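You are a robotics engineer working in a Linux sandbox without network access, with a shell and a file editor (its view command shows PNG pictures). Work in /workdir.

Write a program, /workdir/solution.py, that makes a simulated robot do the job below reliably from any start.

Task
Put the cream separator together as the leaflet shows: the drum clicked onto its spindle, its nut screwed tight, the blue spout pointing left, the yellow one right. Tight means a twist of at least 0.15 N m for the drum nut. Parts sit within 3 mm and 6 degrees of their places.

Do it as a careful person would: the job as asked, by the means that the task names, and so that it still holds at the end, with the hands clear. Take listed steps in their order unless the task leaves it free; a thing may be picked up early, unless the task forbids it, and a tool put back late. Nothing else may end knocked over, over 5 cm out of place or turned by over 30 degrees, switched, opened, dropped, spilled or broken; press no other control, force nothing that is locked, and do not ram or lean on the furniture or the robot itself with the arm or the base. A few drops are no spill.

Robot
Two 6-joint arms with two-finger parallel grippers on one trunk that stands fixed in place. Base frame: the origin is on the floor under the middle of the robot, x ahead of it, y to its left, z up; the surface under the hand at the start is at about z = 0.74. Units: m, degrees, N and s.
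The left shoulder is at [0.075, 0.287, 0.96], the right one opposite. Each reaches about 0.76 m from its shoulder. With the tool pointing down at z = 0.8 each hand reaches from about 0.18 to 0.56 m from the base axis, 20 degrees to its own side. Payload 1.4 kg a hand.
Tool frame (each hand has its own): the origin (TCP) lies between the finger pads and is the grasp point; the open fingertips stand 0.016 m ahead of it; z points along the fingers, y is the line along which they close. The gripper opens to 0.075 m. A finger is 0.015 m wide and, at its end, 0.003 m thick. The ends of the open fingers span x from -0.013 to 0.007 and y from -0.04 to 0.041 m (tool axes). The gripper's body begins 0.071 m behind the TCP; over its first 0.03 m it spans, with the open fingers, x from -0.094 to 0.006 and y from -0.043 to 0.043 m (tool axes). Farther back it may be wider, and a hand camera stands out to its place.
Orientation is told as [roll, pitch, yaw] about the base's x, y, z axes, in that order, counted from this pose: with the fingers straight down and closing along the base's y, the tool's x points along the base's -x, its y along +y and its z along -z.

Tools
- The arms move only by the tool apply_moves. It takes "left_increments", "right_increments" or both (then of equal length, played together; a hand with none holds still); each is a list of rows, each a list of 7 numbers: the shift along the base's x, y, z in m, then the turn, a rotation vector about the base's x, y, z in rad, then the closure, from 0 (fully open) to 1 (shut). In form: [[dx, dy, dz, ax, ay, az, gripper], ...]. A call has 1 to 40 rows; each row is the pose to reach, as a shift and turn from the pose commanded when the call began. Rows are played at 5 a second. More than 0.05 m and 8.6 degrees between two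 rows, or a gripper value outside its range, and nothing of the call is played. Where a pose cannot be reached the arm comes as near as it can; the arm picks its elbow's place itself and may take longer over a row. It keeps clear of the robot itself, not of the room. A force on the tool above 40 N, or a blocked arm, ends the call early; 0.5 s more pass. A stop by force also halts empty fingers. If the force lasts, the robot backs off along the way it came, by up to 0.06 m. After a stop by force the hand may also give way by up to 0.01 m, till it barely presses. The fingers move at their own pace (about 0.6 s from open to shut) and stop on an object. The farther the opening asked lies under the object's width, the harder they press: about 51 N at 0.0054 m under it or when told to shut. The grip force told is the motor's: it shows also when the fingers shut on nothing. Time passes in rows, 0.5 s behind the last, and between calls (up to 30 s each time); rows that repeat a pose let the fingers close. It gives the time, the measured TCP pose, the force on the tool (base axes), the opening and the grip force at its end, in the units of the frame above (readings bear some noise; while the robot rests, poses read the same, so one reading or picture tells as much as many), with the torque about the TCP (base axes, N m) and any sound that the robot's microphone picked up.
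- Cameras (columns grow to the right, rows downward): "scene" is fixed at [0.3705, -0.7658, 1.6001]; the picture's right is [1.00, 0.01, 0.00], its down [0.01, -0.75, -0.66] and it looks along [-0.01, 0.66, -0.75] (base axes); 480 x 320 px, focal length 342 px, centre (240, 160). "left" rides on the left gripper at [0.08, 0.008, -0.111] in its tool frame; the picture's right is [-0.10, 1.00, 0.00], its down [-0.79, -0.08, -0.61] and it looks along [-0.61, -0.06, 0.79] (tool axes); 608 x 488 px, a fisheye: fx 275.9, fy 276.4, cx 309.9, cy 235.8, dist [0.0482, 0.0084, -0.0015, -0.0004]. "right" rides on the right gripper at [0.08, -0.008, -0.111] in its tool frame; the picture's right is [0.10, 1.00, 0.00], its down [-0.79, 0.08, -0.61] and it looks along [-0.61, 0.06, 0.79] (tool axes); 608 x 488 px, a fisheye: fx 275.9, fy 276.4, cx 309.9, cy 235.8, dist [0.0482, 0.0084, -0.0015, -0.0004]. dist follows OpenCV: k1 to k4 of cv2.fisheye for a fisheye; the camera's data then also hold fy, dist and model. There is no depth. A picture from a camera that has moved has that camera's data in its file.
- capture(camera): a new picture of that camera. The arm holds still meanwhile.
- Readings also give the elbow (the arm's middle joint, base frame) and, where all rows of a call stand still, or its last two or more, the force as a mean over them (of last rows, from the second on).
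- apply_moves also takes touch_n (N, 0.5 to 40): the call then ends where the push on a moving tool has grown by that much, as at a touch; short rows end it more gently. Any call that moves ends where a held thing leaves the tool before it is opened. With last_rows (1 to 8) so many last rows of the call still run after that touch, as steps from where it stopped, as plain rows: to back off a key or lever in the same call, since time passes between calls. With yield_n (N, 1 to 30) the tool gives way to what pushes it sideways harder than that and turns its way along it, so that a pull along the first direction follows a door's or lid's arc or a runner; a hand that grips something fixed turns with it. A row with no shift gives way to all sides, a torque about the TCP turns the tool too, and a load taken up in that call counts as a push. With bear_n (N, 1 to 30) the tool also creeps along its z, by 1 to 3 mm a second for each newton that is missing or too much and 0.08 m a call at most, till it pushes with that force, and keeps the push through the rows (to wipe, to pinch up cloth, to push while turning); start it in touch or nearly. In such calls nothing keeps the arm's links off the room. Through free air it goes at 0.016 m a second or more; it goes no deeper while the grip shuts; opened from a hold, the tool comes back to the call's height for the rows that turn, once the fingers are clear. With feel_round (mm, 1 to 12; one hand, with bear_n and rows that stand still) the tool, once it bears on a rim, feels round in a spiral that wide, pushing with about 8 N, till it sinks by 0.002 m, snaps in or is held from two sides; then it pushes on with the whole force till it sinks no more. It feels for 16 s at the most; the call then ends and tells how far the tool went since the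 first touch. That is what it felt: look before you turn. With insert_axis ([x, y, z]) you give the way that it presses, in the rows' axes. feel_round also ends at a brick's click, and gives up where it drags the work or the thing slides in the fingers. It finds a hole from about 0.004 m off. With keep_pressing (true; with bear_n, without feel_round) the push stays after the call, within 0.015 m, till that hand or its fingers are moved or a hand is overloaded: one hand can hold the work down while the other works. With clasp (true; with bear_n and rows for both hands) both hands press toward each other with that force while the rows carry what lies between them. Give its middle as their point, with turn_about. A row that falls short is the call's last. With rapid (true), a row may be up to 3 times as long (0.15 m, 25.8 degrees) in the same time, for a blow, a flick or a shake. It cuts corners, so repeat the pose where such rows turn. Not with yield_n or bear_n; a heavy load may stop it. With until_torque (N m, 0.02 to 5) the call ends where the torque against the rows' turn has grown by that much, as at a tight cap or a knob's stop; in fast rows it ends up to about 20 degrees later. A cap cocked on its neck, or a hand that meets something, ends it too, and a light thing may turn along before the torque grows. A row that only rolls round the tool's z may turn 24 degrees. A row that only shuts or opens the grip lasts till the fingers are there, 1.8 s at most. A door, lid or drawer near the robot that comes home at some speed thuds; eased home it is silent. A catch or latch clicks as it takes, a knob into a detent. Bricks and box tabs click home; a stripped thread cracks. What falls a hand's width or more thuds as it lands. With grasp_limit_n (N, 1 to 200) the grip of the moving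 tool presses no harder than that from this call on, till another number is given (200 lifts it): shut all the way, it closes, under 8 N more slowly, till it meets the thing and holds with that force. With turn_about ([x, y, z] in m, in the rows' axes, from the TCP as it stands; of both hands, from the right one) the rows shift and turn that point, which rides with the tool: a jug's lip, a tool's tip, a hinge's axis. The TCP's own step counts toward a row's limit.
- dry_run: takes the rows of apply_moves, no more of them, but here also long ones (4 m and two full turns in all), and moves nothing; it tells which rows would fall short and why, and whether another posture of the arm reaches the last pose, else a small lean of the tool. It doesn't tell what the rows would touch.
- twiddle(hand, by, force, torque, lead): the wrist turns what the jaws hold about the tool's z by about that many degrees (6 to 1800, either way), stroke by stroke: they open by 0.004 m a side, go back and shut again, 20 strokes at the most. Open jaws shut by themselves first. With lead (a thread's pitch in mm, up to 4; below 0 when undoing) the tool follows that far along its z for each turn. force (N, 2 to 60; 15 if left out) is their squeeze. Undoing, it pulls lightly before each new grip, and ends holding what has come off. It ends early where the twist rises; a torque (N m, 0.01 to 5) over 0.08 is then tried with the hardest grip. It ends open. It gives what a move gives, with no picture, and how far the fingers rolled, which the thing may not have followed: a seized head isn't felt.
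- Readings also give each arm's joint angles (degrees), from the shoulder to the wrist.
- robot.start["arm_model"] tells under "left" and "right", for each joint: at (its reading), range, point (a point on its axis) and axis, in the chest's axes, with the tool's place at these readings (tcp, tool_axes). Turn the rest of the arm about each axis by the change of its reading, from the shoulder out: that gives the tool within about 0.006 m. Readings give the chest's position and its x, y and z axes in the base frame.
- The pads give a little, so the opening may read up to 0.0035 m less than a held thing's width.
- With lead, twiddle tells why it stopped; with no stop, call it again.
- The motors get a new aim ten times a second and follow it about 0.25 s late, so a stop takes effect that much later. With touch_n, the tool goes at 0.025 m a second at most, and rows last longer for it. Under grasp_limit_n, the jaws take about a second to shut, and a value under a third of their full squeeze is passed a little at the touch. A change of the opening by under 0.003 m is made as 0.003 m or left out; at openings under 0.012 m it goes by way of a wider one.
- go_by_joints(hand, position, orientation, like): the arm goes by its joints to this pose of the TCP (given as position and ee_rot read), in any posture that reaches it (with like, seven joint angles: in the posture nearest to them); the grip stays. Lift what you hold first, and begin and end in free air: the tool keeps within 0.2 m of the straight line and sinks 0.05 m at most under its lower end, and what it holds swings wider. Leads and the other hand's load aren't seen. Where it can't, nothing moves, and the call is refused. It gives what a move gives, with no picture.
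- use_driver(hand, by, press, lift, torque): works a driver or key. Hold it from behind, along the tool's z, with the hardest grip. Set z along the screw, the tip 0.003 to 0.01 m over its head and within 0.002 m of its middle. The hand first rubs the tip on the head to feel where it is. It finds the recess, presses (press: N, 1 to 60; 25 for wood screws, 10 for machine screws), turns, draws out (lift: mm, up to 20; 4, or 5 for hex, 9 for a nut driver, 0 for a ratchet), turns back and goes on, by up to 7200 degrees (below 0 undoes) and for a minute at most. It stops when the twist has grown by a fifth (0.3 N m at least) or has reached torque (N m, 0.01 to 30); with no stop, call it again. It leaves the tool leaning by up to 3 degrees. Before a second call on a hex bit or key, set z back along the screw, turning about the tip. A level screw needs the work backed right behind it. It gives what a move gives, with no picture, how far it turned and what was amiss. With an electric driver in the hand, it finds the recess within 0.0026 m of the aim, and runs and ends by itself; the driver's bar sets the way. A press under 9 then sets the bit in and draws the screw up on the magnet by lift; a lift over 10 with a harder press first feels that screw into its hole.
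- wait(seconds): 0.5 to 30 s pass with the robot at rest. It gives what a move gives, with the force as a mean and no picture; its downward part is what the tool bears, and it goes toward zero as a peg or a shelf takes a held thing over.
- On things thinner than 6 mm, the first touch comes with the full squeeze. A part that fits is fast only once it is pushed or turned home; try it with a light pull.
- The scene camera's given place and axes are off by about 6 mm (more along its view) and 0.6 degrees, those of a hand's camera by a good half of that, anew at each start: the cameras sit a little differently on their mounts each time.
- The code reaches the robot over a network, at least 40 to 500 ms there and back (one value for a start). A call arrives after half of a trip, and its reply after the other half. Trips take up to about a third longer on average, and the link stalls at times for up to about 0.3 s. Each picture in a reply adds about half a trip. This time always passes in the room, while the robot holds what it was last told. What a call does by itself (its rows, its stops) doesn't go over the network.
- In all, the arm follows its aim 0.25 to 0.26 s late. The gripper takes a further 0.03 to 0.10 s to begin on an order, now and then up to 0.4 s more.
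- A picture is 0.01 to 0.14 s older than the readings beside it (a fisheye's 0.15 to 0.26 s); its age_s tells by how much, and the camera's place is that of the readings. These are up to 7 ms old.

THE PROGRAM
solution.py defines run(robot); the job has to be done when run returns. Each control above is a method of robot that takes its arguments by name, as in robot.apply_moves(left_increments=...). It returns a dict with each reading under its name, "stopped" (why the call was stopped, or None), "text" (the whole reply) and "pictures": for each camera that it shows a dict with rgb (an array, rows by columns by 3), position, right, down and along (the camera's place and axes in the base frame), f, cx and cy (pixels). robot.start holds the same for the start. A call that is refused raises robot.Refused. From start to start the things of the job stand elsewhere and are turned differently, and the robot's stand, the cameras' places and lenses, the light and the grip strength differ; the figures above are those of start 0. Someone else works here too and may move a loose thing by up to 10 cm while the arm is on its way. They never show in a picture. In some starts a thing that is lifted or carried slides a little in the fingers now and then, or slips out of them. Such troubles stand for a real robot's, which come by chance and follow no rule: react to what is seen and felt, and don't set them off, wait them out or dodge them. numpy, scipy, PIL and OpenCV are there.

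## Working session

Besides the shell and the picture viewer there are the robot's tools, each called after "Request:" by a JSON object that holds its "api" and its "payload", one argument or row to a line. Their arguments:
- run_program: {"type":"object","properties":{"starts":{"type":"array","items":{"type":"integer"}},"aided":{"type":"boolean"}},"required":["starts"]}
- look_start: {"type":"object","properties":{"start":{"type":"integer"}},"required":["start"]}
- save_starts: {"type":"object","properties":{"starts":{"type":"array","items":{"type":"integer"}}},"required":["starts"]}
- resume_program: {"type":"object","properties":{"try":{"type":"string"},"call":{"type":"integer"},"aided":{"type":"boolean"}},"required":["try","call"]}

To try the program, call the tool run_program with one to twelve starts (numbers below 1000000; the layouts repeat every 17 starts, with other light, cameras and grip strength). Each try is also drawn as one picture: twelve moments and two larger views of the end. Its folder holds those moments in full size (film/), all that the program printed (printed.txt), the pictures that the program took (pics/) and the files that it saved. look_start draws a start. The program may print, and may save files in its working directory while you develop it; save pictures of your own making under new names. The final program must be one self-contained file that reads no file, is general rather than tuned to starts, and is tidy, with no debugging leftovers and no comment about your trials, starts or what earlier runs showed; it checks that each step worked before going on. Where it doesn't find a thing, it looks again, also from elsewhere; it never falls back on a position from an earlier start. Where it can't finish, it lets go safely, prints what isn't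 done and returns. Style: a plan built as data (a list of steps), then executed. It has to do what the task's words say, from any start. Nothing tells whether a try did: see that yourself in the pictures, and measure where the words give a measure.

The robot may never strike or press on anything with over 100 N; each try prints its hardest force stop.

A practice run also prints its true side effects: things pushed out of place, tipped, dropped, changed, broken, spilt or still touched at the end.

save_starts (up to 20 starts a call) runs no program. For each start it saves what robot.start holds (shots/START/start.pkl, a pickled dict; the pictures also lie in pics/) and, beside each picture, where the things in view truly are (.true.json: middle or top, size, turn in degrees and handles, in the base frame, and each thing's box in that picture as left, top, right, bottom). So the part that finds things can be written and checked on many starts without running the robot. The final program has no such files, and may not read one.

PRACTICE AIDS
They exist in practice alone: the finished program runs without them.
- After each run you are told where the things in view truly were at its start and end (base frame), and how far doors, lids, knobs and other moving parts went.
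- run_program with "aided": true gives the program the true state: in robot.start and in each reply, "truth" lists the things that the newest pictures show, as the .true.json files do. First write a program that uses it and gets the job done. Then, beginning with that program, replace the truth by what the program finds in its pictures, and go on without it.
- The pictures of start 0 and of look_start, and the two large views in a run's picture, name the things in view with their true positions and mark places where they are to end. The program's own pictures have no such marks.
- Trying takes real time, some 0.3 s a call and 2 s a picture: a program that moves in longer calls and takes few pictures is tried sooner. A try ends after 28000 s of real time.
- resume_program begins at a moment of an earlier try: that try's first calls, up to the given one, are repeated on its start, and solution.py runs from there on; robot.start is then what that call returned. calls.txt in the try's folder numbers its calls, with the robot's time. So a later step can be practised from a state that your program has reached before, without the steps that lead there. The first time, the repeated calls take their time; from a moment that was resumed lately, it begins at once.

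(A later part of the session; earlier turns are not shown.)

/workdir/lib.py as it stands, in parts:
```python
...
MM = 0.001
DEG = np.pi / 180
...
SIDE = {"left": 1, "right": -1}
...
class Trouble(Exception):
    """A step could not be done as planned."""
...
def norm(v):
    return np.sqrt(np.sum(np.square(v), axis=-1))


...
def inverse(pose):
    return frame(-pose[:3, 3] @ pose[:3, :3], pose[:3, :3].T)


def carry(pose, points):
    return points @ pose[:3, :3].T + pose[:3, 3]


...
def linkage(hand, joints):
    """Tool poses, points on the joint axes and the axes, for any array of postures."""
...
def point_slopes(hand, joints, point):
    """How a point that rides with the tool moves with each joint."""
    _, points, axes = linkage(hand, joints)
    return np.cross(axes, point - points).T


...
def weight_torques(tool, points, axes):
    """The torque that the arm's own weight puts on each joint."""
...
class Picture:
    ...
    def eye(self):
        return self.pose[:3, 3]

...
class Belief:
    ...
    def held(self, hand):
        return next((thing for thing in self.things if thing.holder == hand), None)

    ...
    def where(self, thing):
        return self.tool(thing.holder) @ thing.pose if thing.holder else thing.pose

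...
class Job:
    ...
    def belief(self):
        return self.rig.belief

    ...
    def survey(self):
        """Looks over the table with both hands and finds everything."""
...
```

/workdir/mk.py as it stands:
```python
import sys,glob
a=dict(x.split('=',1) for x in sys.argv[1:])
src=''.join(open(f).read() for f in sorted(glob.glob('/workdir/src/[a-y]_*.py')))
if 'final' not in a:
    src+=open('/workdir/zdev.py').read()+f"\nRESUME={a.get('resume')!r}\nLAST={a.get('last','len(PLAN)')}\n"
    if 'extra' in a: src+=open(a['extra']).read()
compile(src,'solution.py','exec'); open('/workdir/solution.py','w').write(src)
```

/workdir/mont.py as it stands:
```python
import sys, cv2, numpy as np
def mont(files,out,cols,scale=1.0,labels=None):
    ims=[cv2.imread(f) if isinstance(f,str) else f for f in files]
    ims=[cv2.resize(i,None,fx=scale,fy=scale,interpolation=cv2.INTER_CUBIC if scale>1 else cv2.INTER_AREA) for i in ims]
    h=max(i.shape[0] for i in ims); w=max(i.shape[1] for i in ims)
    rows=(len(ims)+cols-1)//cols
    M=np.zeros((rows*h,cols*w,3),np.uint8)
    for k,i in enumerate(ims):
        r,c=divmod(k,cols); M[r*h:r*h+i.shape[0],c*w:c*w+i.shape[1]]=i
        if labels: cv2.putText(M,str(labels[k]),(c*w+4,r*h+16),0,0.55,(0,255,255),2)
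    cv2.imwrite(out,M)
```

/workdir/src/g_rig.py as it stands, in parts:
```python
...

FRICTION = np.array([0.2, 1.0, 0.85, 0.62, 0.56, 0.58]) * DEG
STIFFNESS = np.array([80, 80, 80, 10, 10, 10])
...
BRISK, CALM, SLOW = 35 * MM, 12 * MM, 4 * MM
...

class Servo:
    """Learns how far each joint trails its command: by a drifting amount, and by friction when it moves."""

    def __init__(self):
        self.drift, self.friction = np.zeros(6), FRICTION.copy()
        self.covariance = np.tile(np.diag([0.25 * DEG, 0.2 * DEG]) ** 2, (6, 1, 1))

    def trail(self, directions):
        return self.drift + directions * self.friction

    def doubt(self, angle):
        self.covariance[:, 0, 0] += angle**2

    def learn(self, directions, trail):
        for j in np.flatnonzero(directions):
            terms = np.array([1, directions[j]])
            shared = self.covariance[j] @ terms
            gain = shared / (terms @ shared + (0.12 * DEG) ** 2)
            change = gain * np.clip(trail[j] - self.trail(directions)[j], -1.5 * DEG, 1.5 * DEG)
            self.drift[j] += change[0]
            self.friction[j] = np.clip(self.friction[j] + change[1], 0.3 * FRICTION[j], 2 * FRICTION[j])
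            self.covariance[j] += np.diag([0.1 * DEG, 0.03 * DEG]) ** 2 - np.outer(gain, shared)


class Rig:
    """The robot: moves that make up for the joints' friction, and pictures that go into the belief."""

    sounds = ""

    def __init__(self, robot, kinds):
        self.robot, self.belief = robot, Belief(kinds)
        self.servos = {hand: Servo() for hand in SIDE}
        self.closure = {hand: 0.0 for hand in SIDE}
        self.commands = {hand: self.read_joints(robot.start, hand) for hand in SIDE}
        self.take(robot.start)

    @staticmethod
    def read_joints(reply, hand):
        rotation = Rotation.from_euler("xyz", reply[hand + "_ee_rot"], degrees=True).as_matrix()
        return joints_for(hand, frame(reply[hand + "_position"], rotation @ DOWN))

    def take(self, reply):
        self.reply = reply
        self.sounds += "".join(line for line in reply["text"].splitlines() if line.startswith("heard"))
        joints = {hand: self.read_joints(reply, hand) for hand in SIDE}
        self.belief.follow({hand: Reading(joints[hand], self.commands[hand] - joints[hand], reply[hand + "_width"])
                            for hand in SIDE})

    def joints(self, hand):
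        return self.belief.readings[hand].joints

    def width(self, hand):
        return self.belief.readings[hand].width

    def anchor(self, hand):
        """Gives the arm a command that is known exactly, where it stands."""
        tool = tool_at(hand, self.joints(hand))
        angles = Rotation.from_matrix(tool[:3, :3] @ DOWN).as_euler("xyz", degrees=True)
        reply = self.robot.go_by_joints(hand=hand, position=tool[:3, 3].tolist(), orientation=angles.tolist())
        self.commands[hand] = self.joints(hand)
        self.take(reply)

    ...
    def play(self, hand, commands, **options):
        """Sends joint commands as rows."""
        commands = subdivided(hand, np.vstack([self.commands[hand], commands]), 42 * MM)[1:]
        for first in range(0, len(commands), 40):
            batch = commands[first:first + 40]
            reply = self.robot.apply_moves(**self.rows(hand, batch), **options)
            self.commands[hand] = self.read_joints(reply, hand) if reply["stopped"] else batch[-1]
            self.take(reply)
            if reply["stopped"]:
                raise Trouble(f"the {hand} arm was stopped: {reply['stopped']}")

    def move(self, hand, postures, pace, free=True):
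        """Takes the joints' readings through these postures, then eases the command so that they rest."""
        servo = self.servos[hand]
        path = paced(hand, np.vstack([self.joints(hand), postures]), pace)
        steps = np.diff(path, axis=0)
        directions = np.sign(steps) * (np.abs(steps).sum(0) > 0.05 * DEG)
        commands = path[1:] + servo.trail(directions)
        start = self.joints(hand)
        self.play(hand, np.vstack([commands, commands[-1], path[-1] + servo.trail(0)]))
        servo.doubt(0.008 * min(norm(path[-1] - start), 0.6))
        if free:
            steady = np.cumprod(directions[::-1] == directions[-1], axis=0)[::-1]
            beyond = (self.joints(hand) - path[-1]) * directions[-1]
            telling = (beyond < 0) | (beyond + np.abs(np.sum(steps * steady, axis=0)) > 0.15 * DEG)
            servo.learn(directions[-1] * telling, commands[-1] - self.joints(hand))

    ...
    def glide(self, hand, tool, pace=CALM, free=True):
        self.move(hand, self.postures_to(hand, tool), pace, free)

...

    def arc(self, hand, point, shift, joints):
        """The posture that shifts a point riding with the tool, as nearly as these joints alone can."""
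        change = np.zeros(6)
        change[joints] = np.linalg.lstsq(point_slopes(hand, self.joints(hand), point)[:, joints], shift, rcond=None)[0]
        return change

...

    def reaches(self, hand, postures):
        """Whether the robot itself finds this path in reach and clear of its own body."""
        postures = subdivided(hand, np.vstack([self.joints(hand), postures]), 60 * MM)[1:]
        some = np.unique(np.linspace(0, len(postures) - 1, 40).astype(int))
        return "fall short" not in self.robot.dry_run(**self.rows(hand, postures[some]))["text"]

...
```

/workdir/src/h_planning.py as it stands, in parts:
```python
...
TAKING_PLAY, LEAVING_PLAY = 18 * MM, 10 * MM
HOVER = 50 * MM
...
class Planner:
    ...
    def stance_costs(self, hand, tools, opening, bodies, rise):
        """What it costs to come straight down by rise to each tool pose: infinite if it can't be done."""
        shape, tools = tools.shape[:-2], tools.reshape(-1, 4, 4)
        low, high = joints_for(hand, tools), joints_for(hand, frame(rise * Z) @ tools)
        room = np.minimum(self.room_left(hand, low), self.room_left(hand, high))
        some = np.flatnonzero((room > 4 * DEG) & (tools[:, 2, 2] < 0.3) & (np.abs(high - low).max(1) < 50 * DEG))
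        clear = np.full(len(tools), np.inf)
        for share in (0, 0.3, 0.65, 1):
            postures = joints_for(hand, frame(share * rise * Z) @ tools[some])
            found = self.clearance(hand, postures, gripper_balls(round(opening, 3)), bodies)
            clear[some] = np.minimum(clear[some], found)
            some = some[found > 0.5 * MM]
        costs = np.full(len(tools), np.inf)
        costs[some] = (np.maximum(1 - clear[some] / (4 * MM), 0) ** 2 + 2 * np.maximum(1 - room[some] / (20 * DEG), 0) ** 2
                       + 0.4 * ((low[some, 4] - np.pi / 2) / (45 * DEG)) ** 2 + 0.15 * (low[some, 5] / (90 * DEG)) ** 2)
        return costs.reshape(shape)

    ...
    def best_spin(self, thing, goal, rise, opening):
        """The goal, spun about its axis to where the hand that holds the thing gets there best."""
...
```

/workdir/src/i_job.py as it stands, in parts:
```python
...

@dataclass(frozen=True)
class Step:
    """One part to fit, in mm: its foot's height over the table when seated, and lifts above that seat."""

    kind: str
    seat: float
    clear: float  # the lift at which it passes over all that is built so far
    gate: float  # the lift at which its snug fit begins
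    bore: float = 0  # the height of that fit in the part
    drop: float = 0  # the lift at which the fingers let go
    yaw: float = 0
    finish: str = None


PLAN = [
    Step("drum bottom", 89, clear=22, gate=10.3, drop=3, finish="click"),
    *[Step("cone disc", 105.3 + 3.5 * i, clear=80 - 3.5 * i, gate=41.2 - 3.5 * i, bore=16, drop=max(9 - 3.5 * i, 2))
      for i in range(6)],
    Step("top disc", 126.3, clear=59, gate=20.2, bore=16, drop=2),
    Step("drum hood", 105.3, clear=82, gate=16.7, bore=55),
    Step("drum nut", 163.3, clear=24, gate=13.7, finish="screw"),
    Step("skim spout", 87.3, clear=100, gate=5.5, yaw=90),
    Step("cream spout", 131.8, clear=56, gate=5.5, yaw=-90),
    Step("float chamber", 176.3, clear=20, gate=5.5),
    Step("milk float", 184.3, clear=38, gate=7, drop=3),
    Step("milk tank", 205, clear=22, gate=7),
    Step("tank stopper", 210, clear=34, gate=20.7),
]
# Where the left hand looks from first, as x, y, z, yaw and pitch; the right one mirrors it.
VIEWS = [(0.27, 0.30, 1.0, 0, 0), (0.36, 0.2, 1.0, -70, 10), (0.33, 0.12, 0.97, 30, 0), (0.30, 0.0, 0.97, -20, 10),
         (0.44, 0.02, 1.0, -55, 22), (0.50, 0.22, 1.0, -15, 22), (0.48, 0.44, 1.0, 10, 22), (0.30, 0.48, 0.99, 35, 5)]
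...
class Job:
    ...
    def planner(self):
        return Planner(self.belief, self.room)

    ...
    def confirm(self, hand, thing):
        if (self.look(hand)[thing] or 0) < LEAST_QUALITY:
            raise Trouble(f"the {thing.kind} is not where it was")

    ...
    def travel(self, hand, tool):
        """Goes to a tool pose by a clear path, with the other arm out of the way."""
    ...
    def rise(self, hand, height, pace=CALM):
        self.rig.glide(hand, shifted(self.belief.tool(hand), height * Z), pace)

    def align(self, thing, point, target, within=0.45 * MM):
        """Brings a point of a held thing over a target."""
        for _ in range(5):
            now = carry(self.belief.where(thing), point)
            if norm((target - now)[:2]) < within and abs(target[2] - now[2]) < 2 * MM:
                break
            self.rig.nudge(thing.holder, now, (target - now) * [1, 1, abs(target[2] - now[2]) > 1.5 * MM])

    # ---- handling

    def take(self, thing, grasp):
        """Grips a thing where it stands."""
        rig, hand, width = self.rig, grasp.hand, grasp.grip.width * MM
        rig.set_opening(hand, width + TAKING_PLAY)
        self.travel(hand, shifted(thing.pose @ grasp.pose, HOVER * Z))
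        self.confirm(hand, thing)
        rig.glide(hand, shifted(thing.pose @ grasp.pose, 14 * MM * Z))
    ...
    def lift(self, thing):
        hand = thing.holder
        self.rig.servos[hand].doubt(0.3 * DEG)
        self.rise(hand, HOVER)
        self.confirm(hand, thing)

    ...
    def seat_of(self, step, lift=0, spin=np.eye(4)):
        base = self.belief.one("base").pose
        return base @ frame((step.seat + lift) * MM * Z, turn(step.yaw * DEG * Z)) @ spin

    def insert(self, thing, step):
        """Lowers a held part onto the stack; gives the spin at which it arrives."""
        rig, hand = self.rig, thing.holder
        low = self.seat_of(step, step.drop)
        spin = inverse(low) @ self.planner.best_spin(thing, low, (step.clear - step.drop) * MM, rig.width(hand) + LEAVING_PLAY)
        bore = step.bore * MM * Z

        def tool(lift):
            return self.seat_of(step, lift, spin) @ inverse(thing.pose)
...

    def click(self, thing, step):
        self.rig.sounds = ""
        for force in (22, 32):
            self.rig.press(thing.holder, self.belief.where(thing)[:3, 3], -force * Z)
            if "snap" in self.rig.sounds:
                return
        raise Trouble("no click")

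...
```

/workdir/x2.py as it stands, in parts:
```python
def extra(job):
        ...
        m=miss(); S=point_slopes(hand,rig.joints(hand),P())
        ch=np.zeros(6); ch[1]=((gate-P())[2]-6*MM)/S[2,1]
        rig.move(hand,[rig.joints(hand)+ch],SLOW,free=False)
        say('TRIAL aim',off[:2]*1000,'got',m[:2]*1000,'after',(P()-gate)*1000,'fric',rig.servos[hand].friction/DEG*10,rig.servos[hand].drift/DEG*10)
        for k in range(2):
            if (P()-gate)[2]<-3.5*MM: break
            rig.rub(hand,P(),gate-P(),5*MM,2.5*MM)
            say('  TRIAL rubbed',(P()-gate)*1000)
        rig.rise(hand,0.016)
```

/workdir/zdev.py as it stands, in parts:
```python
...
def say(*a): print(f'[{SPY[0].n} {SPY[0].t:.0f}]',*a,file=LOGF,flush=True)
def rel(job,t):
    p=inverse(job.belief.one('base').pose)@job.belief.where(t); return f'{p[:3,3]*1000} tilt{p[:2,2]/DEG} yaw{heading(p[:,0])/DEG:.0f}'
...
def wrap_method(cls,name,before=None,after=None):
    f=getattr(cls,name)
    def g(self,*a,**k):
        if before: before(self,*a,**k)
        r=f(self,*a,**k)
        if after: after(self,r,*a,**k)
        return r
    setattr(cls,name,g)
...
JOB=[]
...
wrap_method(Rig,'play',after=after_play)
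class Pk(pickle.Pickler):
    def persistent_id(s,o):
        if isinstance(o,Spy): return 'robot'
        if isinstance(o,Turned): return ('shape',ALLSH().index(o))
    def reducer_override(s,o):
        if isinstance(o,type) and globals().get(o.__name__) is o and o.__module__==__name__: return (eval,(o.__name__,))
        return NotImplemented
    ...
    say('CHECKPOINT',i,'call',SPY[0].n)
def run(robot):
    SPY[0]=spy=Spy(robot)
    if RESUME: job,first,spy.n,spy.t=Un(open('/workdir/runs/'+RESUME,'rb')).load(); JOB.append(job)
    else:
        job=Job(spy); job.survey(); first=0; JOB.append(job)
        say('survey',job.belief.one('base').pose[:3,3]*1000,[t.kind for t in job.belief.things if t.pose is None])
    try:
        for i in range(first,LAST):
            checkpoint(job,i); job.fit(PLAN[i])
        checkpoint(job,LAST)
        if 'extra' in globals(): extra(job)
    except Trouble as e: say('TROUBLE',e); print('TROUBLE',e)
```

```bash
cd /workdir; python3 - <<'EOF'
p='src/g_rig.py'; s=open(p).read()
s=s.replace("np.diag([0.1 * DEG, 0.03 * DEG]) ** 2 - np.outer","np.diag([0.03 * DEG, 0.03 * DEG]) ** 2 - np.outer")
s=s.replace("FRICTION = np.array([0.2, 1.0, 0.85, 0.62, 0.56, 0.58]) * DEG","FRICTION = np.array([0.28, 1.1, 0.85, 0.65, 0.6, 0.6]) * DEG\nSCATTER = np.array([0.1, 0.2, 0.3, 0.25, 0.15, 0.15]) * DEG")
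s=s.replace("(0.12 * DEG) ** 2)","SCATTER[j] ** 2)")
s=s.replace("np.clip(trail[j] - self.trail(directions)[j], -1.5 * DEG, 1.5 * DEG)","np.clip(trail[j] - self.trail(directions)[j], -3 * SCATTER[j], 3 * SCATTER[j])")
s=s.replace("telling = (beyond < 0) | (beyond + np.abs(np.sum(steps * steady, axis=0)) > 0.15 * DEG)","telling = (beyond < -2 * SCATTER) | (np.abs(np.sum(steps * steady, axis=0)) > 2 * SCATTER)")
s=s.replace('''            self.commands[hand] = self.read_joints(reply, hand) if reply["stopped"] else batch[-1]
            self.take(reply)
            if reply["stopped"]:
                raise Trouble(f"the {hand} arm was stopped: {reply['stopped']}")
''','''            self.commands[hand] = batch[-1]
            self.take(reply)
            if reply["stopped"] or "out of reach" in reply["text"]:
                self.anchor(hand)
                raise Trouble(f"the {hand} arm was stopped: {reply['stopped'] or 'out of reach'}")
''')
open(p,'w').write(s)
p='zdev.py'; s=open(p).read()
s=s.replace("class Pk(","""SERVO=open('servo.txt','w')
def before_learn(sv,d,trail):
    if JOB:
        rig=JOB[0].rig; hand=[h for h in SIDE if rig.servos[h] is sv][0]; t=rig.belief.held(hand)
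        print(hand,(t.kind if t else 'none').replace(' ','_'),*np.round(np.r_[rig.joints(hand)/DEG,d,trail/DEG,sv.trail(d)/DEG],2),file=SERVO,flush=True)
wrap_method(Servo,'learn',before=before_learn)
class Pk(""")
s=s.replace("job=Job(spy); job.survey(); first=0; JOB.append(job)","job=Job(spy); JOB.append(job); job.survey(); first=0")
open(p,'w').write(s)
EOF
sed -i 's/rig.rise(hand,0.016)/job.rise(hand,0.016)/' x2.py
python3 mk.py resume=012_start6/state00.pkl last=0 extra=x2.py
```

```text
(no output)
```

Request:
{"api": "resume_program", "payload": {
  "try": "012_start6",
  "call": 37
}}

```text
start 6: the program ran to its end; ended at 321 s after 98 calls; force stops 0; side effects: sep drum is still touched; picture: runs/022_start6/film.png
truly, at the start (base frame, m): cone disc middle [0.328, -0.198, 0.771], turned -100.0 degrees; cone disc middle [0.313, -0.285, 0.771], turned -100.0 degrees; cone disc middle [0.297, -0.371, 0.771], turned -100.0 degrees; cone disc middle [0.414, -0.213, 0.771], turned -100.0 degrees; cone disc middle [0.399, -0.3, 0.771], turned -100.0 degrees; cone disc middle [0.384, -0.387, 0.771], turned -100.0 degrees; top disc middle [0.501, -0.229, 0.777], turned -100.0 degrees; drum hood middle [0.266, 0.139, 0.769], turned -64.0 degrees; skim spout middle [0.283, 0.427, 0.765], turned 80.0 degrees; cream spout middle [0.464, 0.209, 0.765], turned 105.0 degrees; float chamber middle [0.566, 0.42, 0.758], turned -70.0 degrees; milk float middle [0.304, 0.041, 0.748], turned 17.0 degrees; milk tank middle [0.662, 0.092, 0.79], turned -86.0 degrees; tank stopper middle [0.471, -0.402, 0.813], turned -100.0 degrees; drum bottom middle [0.321, -0.077, 0.784], turned -71.0 degrees; drum nut middle [0.527, 0.053, 0.746], turned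 -11.0 degrees
truly, at the end (base frame, m): cone disc middle [0.328, -0.198, 0.771], turned -100.0 degrees; cone disc middle [0.313, -0.285, 0.771], turned -100.0 degrees; cone disc middle [0.297, -0.371, 0.771], turned -100.0 degrees; cone disc middle [0.414, -0.213, 0.771], turned -100.0 degrees; cone disc middle [0.399, -0.3, 0.771], turned -100.0 degrees; cone disc middle [0.384, -0.387, 0.771], turned -100.0 degrees; top disc middle [0.501, -0.229, 0.777], turned -100.0 degrees; drum hood middle [0.266, 0.139, 0.769], turned -64.0 degrees; skim spout middle [0.283, 0.427, 0.765], turned 80.0 degrees; cream spout middle [0.464, 0.209, 0.765], turned 105.0 degrees; float chamber middle [0.566, 0.42, 0.758], turned -70.0 degrees; milk float middle [0.304, 0.041, 0.748], turned 17.0 degrees; milk tank middle [0.662, 0.092, 0.79], turned -86.0 degrees; tank stopper middle [0.471, -0.402, 0.813], turned -100.0 degrees; drum bottom middle [0.405, 0.03, 0.893], turned -71.0 degrees; drum nut middle [0.527, 0.053, 0.746], turned -11.0 degrees
```

```bash
cd /workdir; grep -v '  move' runs/022_start6/trace.txt | cut -c1-150; grep 'move 12' runs/022_start6/trace.txt | cut -c1-50 | head -30
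```

```text
[37 97] CHECKPOINT 0 call 37
[37 97] TAKE drum bottom right cost0.0 w13.2 tilt10 h56 [314.  -86.1 796. ] [ 40.3  26.1 116.   27.9  89.2  -4.7] 
[41 107] look r base.76 bott.59 | bott [ -84.6 -107.4    0.2] tilt[0. 0.] yaw1
[43 111] look r base.80 bott.58 | bott [ -84.7 -107.5    0.2] tilt[0. 0.] yaw1
[46 117]   grip 0->12.9 52.9N
[48 121] look r base.70 bott.74 | bott [ -88.4 -109.5   43.8] tilt[ 0.7 -0.1] yaw1
[51 126] look r base.74 bott.69 | bott [  1.7   2.5 113. ] tilt[-0.1 -0.8] yaw0
[53 129] look r base.73 bott.74 | bott [ -1.9  -1.  106.2] tilt[0.4 0.5] yaw0
[57 138] TRIAL aim [0.3 0.7] got [0.4 1.4] after [-0.8 -0.3 -6. ] fric [ 4.1 10.9  8.5  6.6  6.2  7.6] [ 0.3 -2.7 -3.8  0.2  0.6  0.2]
[60 142] look r base.74 bott.74 | bott [ -3.4  -2.7 100.2] tilt[1.2 1.4] yaw0
[63 149] TRIAL aim [ 0.3 -1.2] got [ 0.  -1.1] after [-0.7 -0.8 -1. ] fric [ 4.1 12.3  9.5  7.4  6.3  7.6] [ 0.3 -2.6 -2.2 -0.5  1.2  0.2]
[64 157]   TRIAL rubbed [-0.9  0.1 -7.3]
[67 162] look r base.74 bott.72 | bott [-2.  -0.5 98.8] tilt[0.4 0.4] yaw0
[71 170] TRIAL aim [0.8 0.4] got [ 1.3 -0.4] after [-0.3 -1.3 -4.3] fric [ 4.6 13.   9.5  7.4  6.4  7.6] [-0.6 -4.5 -4.3  0.4  0.7  0.2]
[77 182] TRIAL aim [-0.5  0.5] got [-0.5  0.3] after [-1.5 -0.6 -4.8] fric [ 4.6 13.5  9.4  7.3  6.5  7.6] [-0.6 -6.1 -2.7 -1.  -0.2  0.2]
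[83 194] TRIAL aim [0.3 0.3] got [-0.3 -0.1] after [-0.4 -1.4 -7.8] fric [ 4.6 15.1  9.8  7.9  6.5  7.6] [-0.6 -5.6 -4.8  0.5 -0.2  0.2]
[89 206] TRIAL aim [0.  0.5] got [-0.3  0.1] after [-1.2 -0.8 -5.5] fric [ 4.6 15.3  8.9  7.2  6.5  7.6] [-0.6 -6.1 -4.2  0.4 -0.2  0.2]
[93 214] TRIAL aim [-0.7 -0.1] got [-1.1 -0.4] after [-0.8 -1.3 -6.8] fric [ 4.6 15.3  8.1  6.6  6.5  7.6] [-0.6 -5.9 -4.2  0.  -0.2  0.2]
[99 227] TRIAL aim [-0.4  0.5] got [0.6 1.7] after [ 0.1 -0.5 -1. ] fric [ 4.6 15.5  8.   6.7  6.5  7.6] [-0.6 -6.8 -3.8 -0.4 -0.2  0.2]
[100 235]   TRIAL rubbed [-0.6 -0.1 -7.4]
[106 247] TRIAL aim [ 0.  -0.3] got [ 0.2 -0.4] after [-0.6  0.1 -1.6] fric [ 4.6 15.7  8.7  7.4  6.5  7.6] [-0.6 -7.4 -3.8 -0.5 -0.2  0.2]
[107 255]   TRIAL rubbed [-0.4 -0.4 -7.1]
[111 264] TRIAL aim [-0.7 -0.2] got [-0.7 -0.2] after [-0.9 -0.9 -5.1] fric [ 4.6 15.7  8.8  7.5  6.5  7.6] [-0.6 -7.5 -3.7 -1.  -0.2  0.2]
[117 276] TRIAL aim [ 0.  -0.2] got [-0.3 -0.2] after [-0.7 -1.3 -7.2] fric [ 4.6 17.   9.5  8.2  6.5  7.6] [-0.6 -6.5 -4.6 -0.2 -0.2  0.2]
[123 289] TRIAL aim [1.2 0.9] got [-0.1 -0.6] after [-1.1 -1.2 -4.8] fric [ 4.6 17.   9.6  8.4  6.5  7.6] [-0.6 -6.5 -4.9 -0.5 -0.2  0.2]
[128 299] TRIAL aim [-2.4 -1.7] got [-2.3 -1.9] after [-1.6 -0.7 -2.3] fric [ 4.6 17.   8.9  8.   6.5  7.6] [-0.6 -6.5 -4.2 -0.9 -0.2  0.2]
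[129 307]   TRIAL rubbed [-0.7  0.3 -7.5]
[134 318] TRIAL aim [-0.2 -0.4] got [ 0.  -0.5] after [-1.  -0.5 -3.8] fric [ 4.6 17.1  9.3  8.1  6.5  7.6] [-0.6 -6.8 -4.  -0.9 -0.2  0.2]
[52 129]   move 12.0 err [-1.1 -0.6  0.2] [ -1.7  
[58 140]   move 12.0 err [0.2 0.4 3.4] [ -0.3   0.
[59 142]   move 12.0 err [-2.  -1.5 -5.8] [ -3.1  
[65 160]   move 12.0 err [-0.5 -1.1 -1.7] [ -1.5  
[66 162]   move 12.0 err [-1.6 -0.2 -6.8] [-2.4 -0
[72 173]   move 12.0 err [0.2 0.  0.6] [ -0.4  -1.
[73 175]   move 12.0 err [-0.  -1.2 -5.4] [ -0.5  
[78 184]   move 12.0 err [ 0.3 -0.7  0.9] [ -1.1  
[79 186]   move 12.0 err [-0.8 -1.7 -6. ] [-1.4 -2
[84 196]   move 12.0 err [0.6 1.1 0.6] [ -0.2   0.
[85 198]   move 12.0 err [-1.  -0.6 -3.3] [ -1.7  
[90 208]   move 12.0 err [-0.   0.2  0.9] [ -1.6  
[91 210]   move 12.0 err [-0.8 -0.8 -1.6] [ -1.2  
[94 217]   move 12.0 err [ 0.   0.4 -0.3] [ -1.1  
[95 219]   move 12.0 err [-1.   0.  -2.6] [ -1.8  
[101 238]   move 12.0 err [ 0.5 -0.7  0.3] [  0.  
[102 240]   move 12.0 err [ 0.  -0.5 -0.3] [ -0.4 
[108 258]   move 12.0 err [-0.2  0.1  1.6] [ -0.8 
[109 260]   move 12.0 err [-0.2 -0.5  0. ] [ -0.5 
[112 266]   move 12.0 err [ 0.2 -0.   0.9] [ -0.6 
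[113 268]   move 12.0 err [-0.5 -0.3 -1.8] [ -1.  
[118 278]   move 12.0 err [-0.3 -0.6 -0.3] [ -1.3 
[119 281]   move 12.0 err [ 0.   0.4 -0.2] [ -0.3 
[124 291]   move 12.0 err [ 0.5  0.6 -0.1] [ -0.9 
[125 293]   move 12.0 err [ 0.2 -0.5 -0.6] [  0.1 
[130 310]   move 12.0 err [-0.1 -0.9 -3.7] [ -1.2 
[131 312]   move 12.0 err [0.7 0.1 0.2] [  0.7   0
[135 320]   move 12.0 err [ 0.1 -0.5 -0.5] [ -1.2 
```

```bash
cd /workdir; python3 - <<'EOF'
import numpy as np
for l in open('runs/022_start6/servo.txt'):
    w=l.split(); v=np.array(w[2:],float).reshape(4,6)
    if v[1,1] or v[1,2]: print(w[1][:4],v[0,1:4],v[1,1:4],v[2,1:4],v[3,1:4])
EOF
grep 'move' runs/022_start6/trace.txt | sed -n 5,22p
```

```text
none [ 19.53 112.05  35.88] [ 1. -1. -1.] [ 1.07 -1.28 -0.46] [ 0.75 -0.58 -0.79]
none [ 23.86 114.74  28.69] [ 1.  1. -1.] [ 1.01  0.83 -0.89] [ 0.99  0.54 -0.59]
none [ 25.59 116.11  25.6 ] [ 1.  1. -1.] [ 1.1   0.7  -0.87] [ 1.    0.66 -0.72]
drum [ 20.21 112.21  35.4 ] [-1. -1.  1.] [-1.57 -1.65  1.03] [-1.   -0.89  0.4 ]
drum [48.19 50.96 67.42] [ 1. -1. -1.] [ 0.86 -1.29 -0.02] [ 0.7  -1.36 -0.4 ]
drum [48.42 52.05 67.2 ] [ 0.  1. -1.] [ 0.68  0.63 -0.69] [-0.27  0.32 -0.14]
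drum [49.78 48.23 69.86] [ 1. -1.  1.] [ 1.37 -1.47  0.89] [ 0.82 -1.23  0.68]
drum [49.34 51.72 67.51] [-1.  1. -1.] [-2.44  1.44 -1.87] [-1.16  0.42 -0.61]
drum [50.81 47.87 70.19] [ 0. -1.  1.] [ 1.04 -1.68  0.86] [-0.26 -1.17  0.69]
drum [48.27 53.96 65.34] [-1.  1. -1.] [-2.08  0.19 -0.49] [-1.49  0.66 -0.78]
drum [49.28 49.4  69.19] [ 0. -1.  1.] [ 0.65 -0.87  0.41] [-0.45 -1.37  0.78]
drum [48.99 52.35 66.63] [-1.  1. -1.] [-2.61  0.93 -1.07] [-1.75  0.57 -0.74]
drum [49.46 49.19 69.42] [ 1. -1.  1.] [ 1.37 -2.13  1.28] [ 0.75 -1.21  0.63]
drum [48.68 53.07 66.21] [-1.  1. -1.] [-2.43  0.24 -0.71] [-1.88  0.59 -0.78]
drum [50.3  48.45 69.52] [ 0. -1.  1.] [ 0.62 -0.73  0.52] [-0.56 -1.46  0.84]
drum [48.35 53.07 66.15] [-1.  1. -1.] [-2.28  0.2  -0.63] [-2.07  0.56 -0.76]
drum [49.86 48.63 69.78] [ 0. -1.  1.] [ 0.79 -0.85  0.4 ] [-0.61 -1.31  0.76]
drum [48.08 53.17 66.12] [-1.  1. -1.] [-2.08  0.05 -0.54] [-2.14  0.5  -0.7 ]
drum [50.01 48.95 69.41] [ 0. -1.  1.] [ 0.8  -1.05  0.59] [-0.59 -1.23  0.66]
drum [48.5  52.63 66.43] [-1.  1. -1.] [-2.49  0.49 -0.82] [-2.12  0.4  -0.67]
drum [49.72 49.46 68.89] [ 0. -1.  1.] [ 1.12 -1.58  0.91] [-0.68 -1.18  0.63]
drum [48.37 52.35 66.64] [-1.  1. -1.] [-2.47  0.77 -1.06] [-2.24  0.4  -0.69]
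drum [50.14 48.35 69.77] [ 0. -1.  1.] [ 1.02 -1.25  0.62] [-0.74 -1.25  0.68]
drum [48.18 52.62 66.46] [-1.  1. -1.] [-2.36  0.59 -0.98] [-2.31  0.49 -0.79]
drum [49.5  49.2  69.27] [ 1. -1.  1.] [ 1.32 -1.95  1.21] [ 0.82 -1.24  0.65]
drum [48.42 52.6  66.45] [-1.  1. -1.] [-2.55  0.58 -0.97] [-2.26  0.46 -0.8 ]
drum [50.25 48.61 69.81] [ 0. -1.  1.] [ 1.1  -1.58  0.8 ] [-0.65 -1.41  0.8 ]
drum [48.14 52.75 66.17] [-1.  1. -1.] [-2.36  0.44 -0.74] [-2.35  0.48 -0.85]
drum [50.21 48.08 70.07] [ 0. -1.  1.] [ 0.69 -0.84  0.48] [-0.65 -1.45  0.79]
drum [48.12 52.87 66.18] [-1.  1. -1.] [-2.35  0.37 -0.82] [-2.36  0.51 -0.92]
drum [50.77 48.5  69.6 ] [ 0. -1.  1.] [ 0.69 -1.49  0.77] [-0.65 -1.31  0.7 ]
drum [48.26 52.46 66.36] [-1.  1. -1.] [-2.47  0.73 -0.97] [-2.35  0.46 -0.88]
drum [50.19 47.96 70.31] [ 0. -1.  1.] [ 0.91 -1.24  0.59] [-0.68 -1.34  0.72]
[56 135]   move 4.0 err [0.1 0.6 0. ] [  1.6   2.7 106.4] tilt[-0.4 -0.1] yaw0 F [2.9 2.3 0.1]
[57 138]   move 4.0 err [-0.1 -0.5 -0.2] [-0.8 -0.4 93.3] tilt[0.8 1. ] yaw0 F [-0.9 -1.6 -1.7]
[58 140]   move 12.0 err [0.2 0.4 3.4] [ -0.3   0.5 112.7] tilt[0.4 0.7] yaw-0 F [-6.1 -6.2 -3.4]
[59 142]   move 12.0 err [-2.  -1.5 -5.8] [ -3.1  -2.6 100. ] tilt[1.1 1.2] yaw0 F [4.5 4.  1.3]
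[61 145]   move 4.0 err [-0.7  0.6 -0.7] [ -0.4  -0.2 100.1] tilt[0.5 1.1] yaw0 F [-0.3 -0.7 -1.8]
[62 147]   move 4.0 err [-0.3  0.2  0.1] [  0.3  -0.9 100.3] tilt[0.3 1.2] yaw-0 F [3.1 2.4 0.1]
[63 149]   move 4.0 err [0.  0.8 4.7] [-0.7 -0.8 98.3] tilt[0.6 1.3] yaw-0 F [-2.2 -3.  -1.9]
[65 160]   move 12.0 err [-0.5 -1.1 -1.7] [ -1.5  -1.5 106.2] tilt[1.2 1.8] yaw0 F [-4.9 -4.6 -3.7]
[66 162]   move 12.0 err [-1.6 -0.2 -6.8] [-2.4 -0.7 99. ] tilt[0.5 0.7] yaw0 F [4.7 4.3 0.3]
[68 165]   move 4.0 err [ 0.2 -0.3 -0.4] [ 1.1 -0.3 98.7] tilt[-0.2  0.4] yaw0 F [-0.1  0.4 -0.9]
[69 166]   move 4.0 err [ 0.4 -0.4 -0. ] [ 1.2 -0.3 98.8] tilt[-0.2  0.3] yaw0 F [ 0.8  2.2 -1.5]
[70 168]   move 4.0 err [ 0.3 -0.6 -0.1] [ 1.2 -0.5 98.8] tilt[-0.2  0.3] yaw0 F [ 0.   0.1 -1.5]
[71 170]   move 4.0 err [-0.3 -0.1  1.6] [-0.3 -1.3 95. ] tilt[0.2 0.8] yaw0 F [-1.3 -1.4 -2.5]
[72 173]   move 12.0 err [0.2 0.  0.6] [ -0.4  -1.2 111.3] tilt[0.3 0.8] yaw0 F [-0.5 -0.1 -1.8]
[73 175]   move 12.0 err [-0.  -1.2 -5.4] [ -0.5  -2.1 100.2] tilt[0.5 0.8] yaw-0 F [ 2.1  1.8 -0.7]
[74 176]   move 4.0 err [-0.2  0.9 -0.5] [ -0.8   2.  100.1] tilt[0.5 0.1] yaw0 F [ 2.4  2.  -0.3]
[75 178]   move 4.0 err [ 0.1 -0.1  0. ] [  0.1   0.2 100.2] tilt[0.3 0.6] yaw0 F [ 2.1  1.9 -1. ]
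[76 180]   move 4.0 err [-0.  -0.1 -0. ] [ -0.3   0.5 100.2] tilt[0.3 0.5] yaw0 F [ 1.5  1.4 -1.6]
```

```bash
cd /workdir; python3 - <<'EOF'
from dev import *
for q,m in (([40,23,114,28,90,0],0),([40,20,112,35,90,0],.25),([41,38,65,62,90,0],0),([44,49,51,67,90,0],.25),([0,0,95,73,90,0],0)):
    T,P,A=linkage('right',np.array(q)*DEG); print(q,weight_torques(T,P,A),-point_slopes('right',np.array(q)*DEG,T[:3,3])[2]*m*9.81)
EOF
```

```text
[40, 23, 114, 28, 90, 0] [ 0.    7.06  4.12  0.29  0.   -0.  ] [-0.  0.  0.  0.  0. -0.]
[40, 20, 112, 35, 90, 0] [ 0.    6.86  4.29  0.26  0.   -0.  ] [-0.    0.79  0.57  0.03  0.   -0.  ]
[41, 38, 65, 62, 90, 0] [ 0.    9.5   4.87  0.29  0.   -0.  ] [-0.  0.  0.  0.  0. -0.]
[44, 49, 51, 67, 90, 0] [ 0.   10.49  4.82  0.26 -0.    0.  ] [-0.    1.13  0.64  0.03 -0.    0.  ]
[0, 0, 95, 73, 90, 0] [0.   4.76 4.76 0.24 0.   0.  ] [-0.  0.  0.  0. -0. -0.]
```

```bash
cd /workdir; python3 - <<'EOF'
p='src/g_rig.py'; s=open(p).read()
a=s.index('class Servo:'); b=s.index('class Rig:')
s=s[:a]+'''class Servo:
    """Learns how far each joint trails its command: by a drift, by the load, and by friction when it moves."""

    def __init__(self, hand):
        self.hand, self.mass = hand, 0.0
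        self.drift, self.scale = np.zeros(6), np.ones(6)
        self.covariance = np.tile(np.diag([0.2 * DEG, 0.2]) ** 2, (6, 1, 1))

    def loads(self, joints):
        """The held weight's torques, and the friction as an angle; it grows with what a joint bears."""
        tool, points, axes = linkage(self.hand, joints)
        held = np.cross(axes, tool[:3, 3] - points)[:, 2] * 9.81 * self.mass
        return held, FRICTION + 0.17 * np.abs(held - weight_torques(tool, points, axes)) / STIFFNESS

    def friction(self, joints):
        return self.scale * self.loads(joints)[1]

    def trail(self, joints, directions=0):
        held, friction = self.loads(joints)
        return self.drift + held / STIFFNESS + directions * self.scale * friction

    def doubt(self, angle):
        self.covariance[:, 0, 0] += angle**2

    def learn(self, joints, directions, trail):
        surprise = np.clip(trail - self.trail(joints, directions), -3 * SCATTER, 3 * SCATTER)
        for j in np.flatnonzero(directions):
            terms = np.array([1, directions[j] * self.loads(joints)[1][j]])
            shared = self.covariance[j] @ terms
            gain = shared / (terms @ shared + SCATTER[j] ** 2)
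            self.drift[j] += gain[0] * surprise[j]
            self.scale[j] = np.clip(self.scale[j] + gain[1] * surprise[j], 0.3, 2.5)
            self.covariance[j] += np.diag([0.03 * DEG, 0.02]) ** 2 - np.outer(gain, shared)


'''+s[b:]
s=s.replace("FRICTION = np.array([0.28, 1.1, 0.85, 0.65, 0.6, 0.6]) * DEG","FRICTION = np.array([0.28, 0.2, 0.25, 0.42, 0.6, 0.6]) * DEG")
s=s.replace("{hand: Servo() for hand in SIDE}","{hand: Servo(hand) for hand in SIDE}")
s=s.replace("commands = path[1:] + servo.trail(directions)","commands = np.array([joints + servo.trail(joints, way) for joints, way in zip(path[1:], directions)])")
s=s.replace("path[-1] + servo.trail(0)]","path[-1] + servo.trail(path[-1])]")
s=s.replace("servo.learn(directions[-1] * telling,","servo.learn(path[-1], directions[-1] * telling,")
a=s.index('    def arc(self'); b=s.index('    def reaches(self')
s=s[:a]+'''    def sinking(self, hand, point, depth):
        """The shoulder's turn that lowers a point riding with the tool, and the point's shift with it."""
        slope = point_slopes(hand, self.joints(hand), point)[:, 1]
        return np.eye(6)[1] * depth / -slope[2], slope * depth / -slope[2]

    def swing(self, hand, point, shift):
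        """The wrist's turn that shifts a point riding with the tool sideways."""
        slopes = point_slopes(hand, self.joints(hand), point)
        return np.r_[0, 0, 0, np.linalg.solve(slopes[:2, 3:5], shift[:2]), 0]

    def rub(self, hand, point, shift, reach, depth=5 * MM):
        """Bears lightly on a rim, and sweeps a point to and fro round a place so that it drops into a hole there."""
        joints = self.joints(hand)
        slopes, friction = point_slopes(hand, joints, point), self.servos[hand].friction(joints)
        levers, force = norm(slopes[:2].T), depth * STIFFNESS[1] / slopes[2, 1] ** 2
        middle = joints + self.servos[hand].trail(joints) + self.swing(hand, point, shift) - force * slopes[2] / STIFFNESS
        slow = np.interp(np.arange(37), [0, 3, 14, 34, 36], [0, 0, 1, -1, -1])
        commands = np.tile(middle, (37, 1))
        commands[:, 1] += friction[1]
        commands[:, 3] += slow * reach / levers[3] + np.sign(np.diff(slow, prepend=0)) * friction[3]
        commands[:, 4] += np.resize([0, 1, 0, -1], 37) * (reach / levers[4] + friction[4] + 0.5 * force * levers[4] / STIFFNESS[4])
        self.play(hand, np.vstack([commands, middle]))

    def press(self, hand, point, force):
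        """Pushes at a point that rides with the tool, by winding up the soft joints, and eases off again."""
        joints = self.joints(hand)
        rest = joints + self.servos[hand].trail(joints)
        wind = point_slopes(hand, joints, point).T @ force / STIFFNESS
        rows = int(norm(force) / 3) + 1
        self.play(hand, rest + np.minimum(np.arange(1, rows + 3) / rows, 1)[:, None] * wind)
        self.play(hand, np.linspace(self.commands[hand], rest, rows // 2 + 2)[1:])

'''+s[b:]
open(p,'w').write(s)

p='src/h_planning.py'; s=open(p).read()
s=s.replace("+ 0.15 * (low[some, 5] / (90 * DEG)) ** 2)","+ 0.15 * (low[some, 5] / (90 * DEG)) ** 2\n                       + np.maximum(1 - (low[some, 2] - 25 * DEG) / (50 * DEG), 0) ** 2)")
open(p,'w').write(s)

p='src/i_job.py'; s=open(p).read()
a=s.index('@dataclass(frozen=True)\nclass Step'); b=s.index('# Where the left hand')
s=s[:a]+'''@dataclass(frozen=True)
class Step:
    """One part to fit, in mm: its foot's height over the table when seated, and lifts above that seat."""

    kind: str
    seat: float
    clear: float  # the lift at which it passes over all that is built so far
    gates: tuple  # the lifts at which a snug fit begins
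    bore: float = 0  # the height of those fits in the part
    drop: float = 0  # the lift at which the fingers let go
    yaw: float = 0
    finish: str = None


PLAN = [
    Step("drum bottom", 89, clear=24, gates=(10.3,), drop=1, finish="click"),
    *[Step("cone disc", 105.3 + 3.5 * i, clear=82 - 3.5 * i, gates=(55.7 - 3.5 * i, 41.2 - 3.5 * i), bore=16,
           drop=max(9 - 3.5 * i, 2)) for i in range(6)],
    Step("top disc", 126.3, clear=61, gates=(34.7, 20.2), bore=16, drop=2),
    Step("drum hood", 105.3, clear=84, gates=(16.7,), bore=55),
    Step("drum nut", 163.3, clear=26, gates=(13.7,), finish="screw"),
    Step("skim spout", 87.3, clear=102, gates=(12.5, 5.5), yaw=90),
    Step("cream spout", 131.8, clear=58, gates=(5.5,), yaw=-90),
    Step("float chamber", 176.3, clear=22, gates=(5.5,)),
    Step("milk float", 184.3, clear=40, gates=(7,), drop=3),
    Step("milk tank", 205, clear=24, gates=(7,)),
    Step("tank stopper", 210, clear=34, gates=(20.7,)),
]
MASS = {"drum bottom": 0.2}
'''+s[b:]
a=s.index('    def align(self'); b=s.index('    # ---- handling')
s=s[:a]+s[b:]
s=s.replace('''        self.rig.servos[hand].doubt(0.3 * DEG)
        self.rise(hand, HOVER)''','''        self.rig.servos[hand].mass = MASS.get(thing.kind, 0.05)
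        self.rise(hand, HOVER)''')
s=s.replace('''        self.rig.servos[hand].doubt(0.3 * DEG)
        self.rise(hand, rise)''','''        self.rig.servos[hand].mass = 0
        self.rise(hand, rise)''')
a=s.index('    def insert(self'); b=s.index('    def click(self')
s=s[:a]+'''    def pass_gate(self, thing, step, lift):
        """Lowers a held part a little way into a snug fit; True if it went in."""
        rig, hand, bore = self.rig, thing.holder, step.bore * MM * Z
        gate = carry(self.seat_of(step, lift), bore)

        def point():
            return carry(self.belief.where(thing), bore)

        for _ in range(3):
            miss = point() + rig.sinking(hand, point(), (point() - gate)[2])[1] - gate
            if norm(miss) < 0.7 * MM:
                break
            rig.move(hand, [rig.joints(hand) + rig.swing(hand, point(), -miss)], SLOW)
        rig.move(hand, [rig.joints(hand) + rig.sinking(hand, point(), (point() - gate)[2] + 7 * MM)[0]], SLOW, free=False)
        for reach in (2.5, 4, None):
            if (point() - gate)[2] < -3.2 * MM:
                return True
            if reach:
                rig.rub(hand, point(), gate - point(), reach * MM)
        return False

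    def insert(self, thing, step):
        """Lowers a held part onto the stack; gives the spin at which it arrives."""
        rig, hand = self.rig, thing.holder
        low = self.seat_of(step, step.drop)
        spin = inverse(low) @ self.planner.best_spin(thing, low, (step.clear - step.drop) * MM, rig.width(hand) + LEAVING_PLAY)

        def tool(lift):
            return self.seat_of(step, lift, spin) @ inverse(thing.pose)

        def lifted():
            return (self.belief.where(thing) - self.seat_of(step))[2, 3] / MM

        self.travel(hand, tool(step.clear))
        self.confirm(hand, thing)
        for gate in step.gates:
            for attempt in range(3):
                if attempt or lifted() > gate + 11:
                    rig.glide(hand, tool(gate + 8))
                    self.confirm(hand, thing)
                if self.pass_gate(thing, step, gate):
                    break
            else:
                raise Trouble(f"the {thing.kind} does not go in")
        if lifted() > step.drop + 1.5:
            rig.glide(hand, tool(step.drop - 1), CALM, free=False)
        return spin

'''+s[b:]
open(p,'w').write(s)
p='zdev.py'; s=open(p).read()
s=s.replace("def before_learn(sv,d,trail):","def before_learn(sv,q,d,trail):").replace("sv.trail(d)/DEG","sv.trail(q,d)/DEG")
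s=s.replace("class Pk(","""wrap_method(Rig,'rub',after=lambda rig,r,hand,*a,**k: say('  RUB',rel(JOB[0],rig.belief.held(hand))))
class Pk(""")
s=s.replace("JOB.append(job)\n    else:","JOB.append(job); fixup(job)\n    else:")
s=s.replace("def run(robot):","""def fixup(job):
    if not hasattr(job.rig.servos['left'],'scale'): job.rig.servos={h:Servo(h) for h in SIDE}
def run(robot):""")
open(p,'w').write(s)
EOF
python3 mk.py resume=012_start6/state00.pkl last=9
```

```text
(no output)
```

Request:
{"api": "resume_program", "payload": {
  "try": "012_start6",
  "call": 37
}}

```text
start 6: the program ran to its end; ended at 592 s after 230 calls; force stops 0; side effects: none; picture: runs/023_start6/film.png
truly, at the start (base frame, m): cone disc middle [0.328, -0.198, 0.771], turned -100.0 degrees; cone disc middle [0.313, -0.285, 0.771], turned -100.0 degrees; cone disc middle [0.297, -0.371, 0.771], turned -100.0 degrees; cone disc middle [0.414, -0.213, 0.771], turned -100.0 degrees; cone disc middle [0.399, -0.3, 0.771], turned -100.0 degrees; cone disc middle [0.384, -0.387, 0.771], turned -100.0 degrees; top disc middle [0.501, -0.229, 0.777], turned -100.0 degrees; drum hood middle [0.266, 0.139, 0.769], turned -64.0 degrees; skim spout middle [0.283, 0.427, 0.765], turned 80.0 degrees; cream spout middle [0.464, 0.209, 0.765], turned 105.0 degrees; float chamber middle [0.566, 0.42, 0.758], turned -70.0 degrees; milk float middle [0.304, 0.041, 0.748], turned 17.0 degrees; milk tank middle [0.662, 0.092, 0.79], turned -86.0 degrees; tank stopper middle [0.471, -0.402, 0.813], turned -100.0 degrees; drum bottom middle [0.321, -0.077, 0.784], turned -71.0 degrees; drum nut middle [0.527, 0.053, 0.746], turned -11.0 degrees
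truly, at the end (base frame, m): cone disc middle [0.405, 0.031, 0.856], turned -101.0 degrees; cone disc middle [0.405, 0.03, 0.859], turned -147.0 degrees; cone disc middle [0.405, 0.03, 0.866], turned 50.0 degrees; cone disc middle [0.405, 0.03, 0.863], turned -71.0 degrees; cone disc middle [0.405, 0.03, 0.87], turned -58.0 degrees; cone disc middle [0.405, 0.03, 0.873], turned -41.0 degrees; drum hood middle [0.405, 0.031, 0.874], turned -81.0 degrees; skim spout middle [0.283, 0.427, 0.765], turned 80.0 degrees; cream spout middle [0.464, 0.209, 0.765], turned 105.0 degrees; float chamber middle [0.566, 0.42, 0.758], turned -70.0 degrees; milk float middle [0.304, 0.041, 0.748], turned 17.0 degrees; milk tank middle [0.662, 0.092, 0.79], turned -86.0 degrees; tank stopper middle [0.471, -0.402, 0.813], turned -100.0 degrees; drum bottom middle [0.405, 0.03, 0.873], turned -57.0 degrees; drum nut middle [0.527, 0.053, 0.746], turned -11.0 degrees; drying board middle [0.399, -0.3, 0.762], turned -100.0 degrees
```

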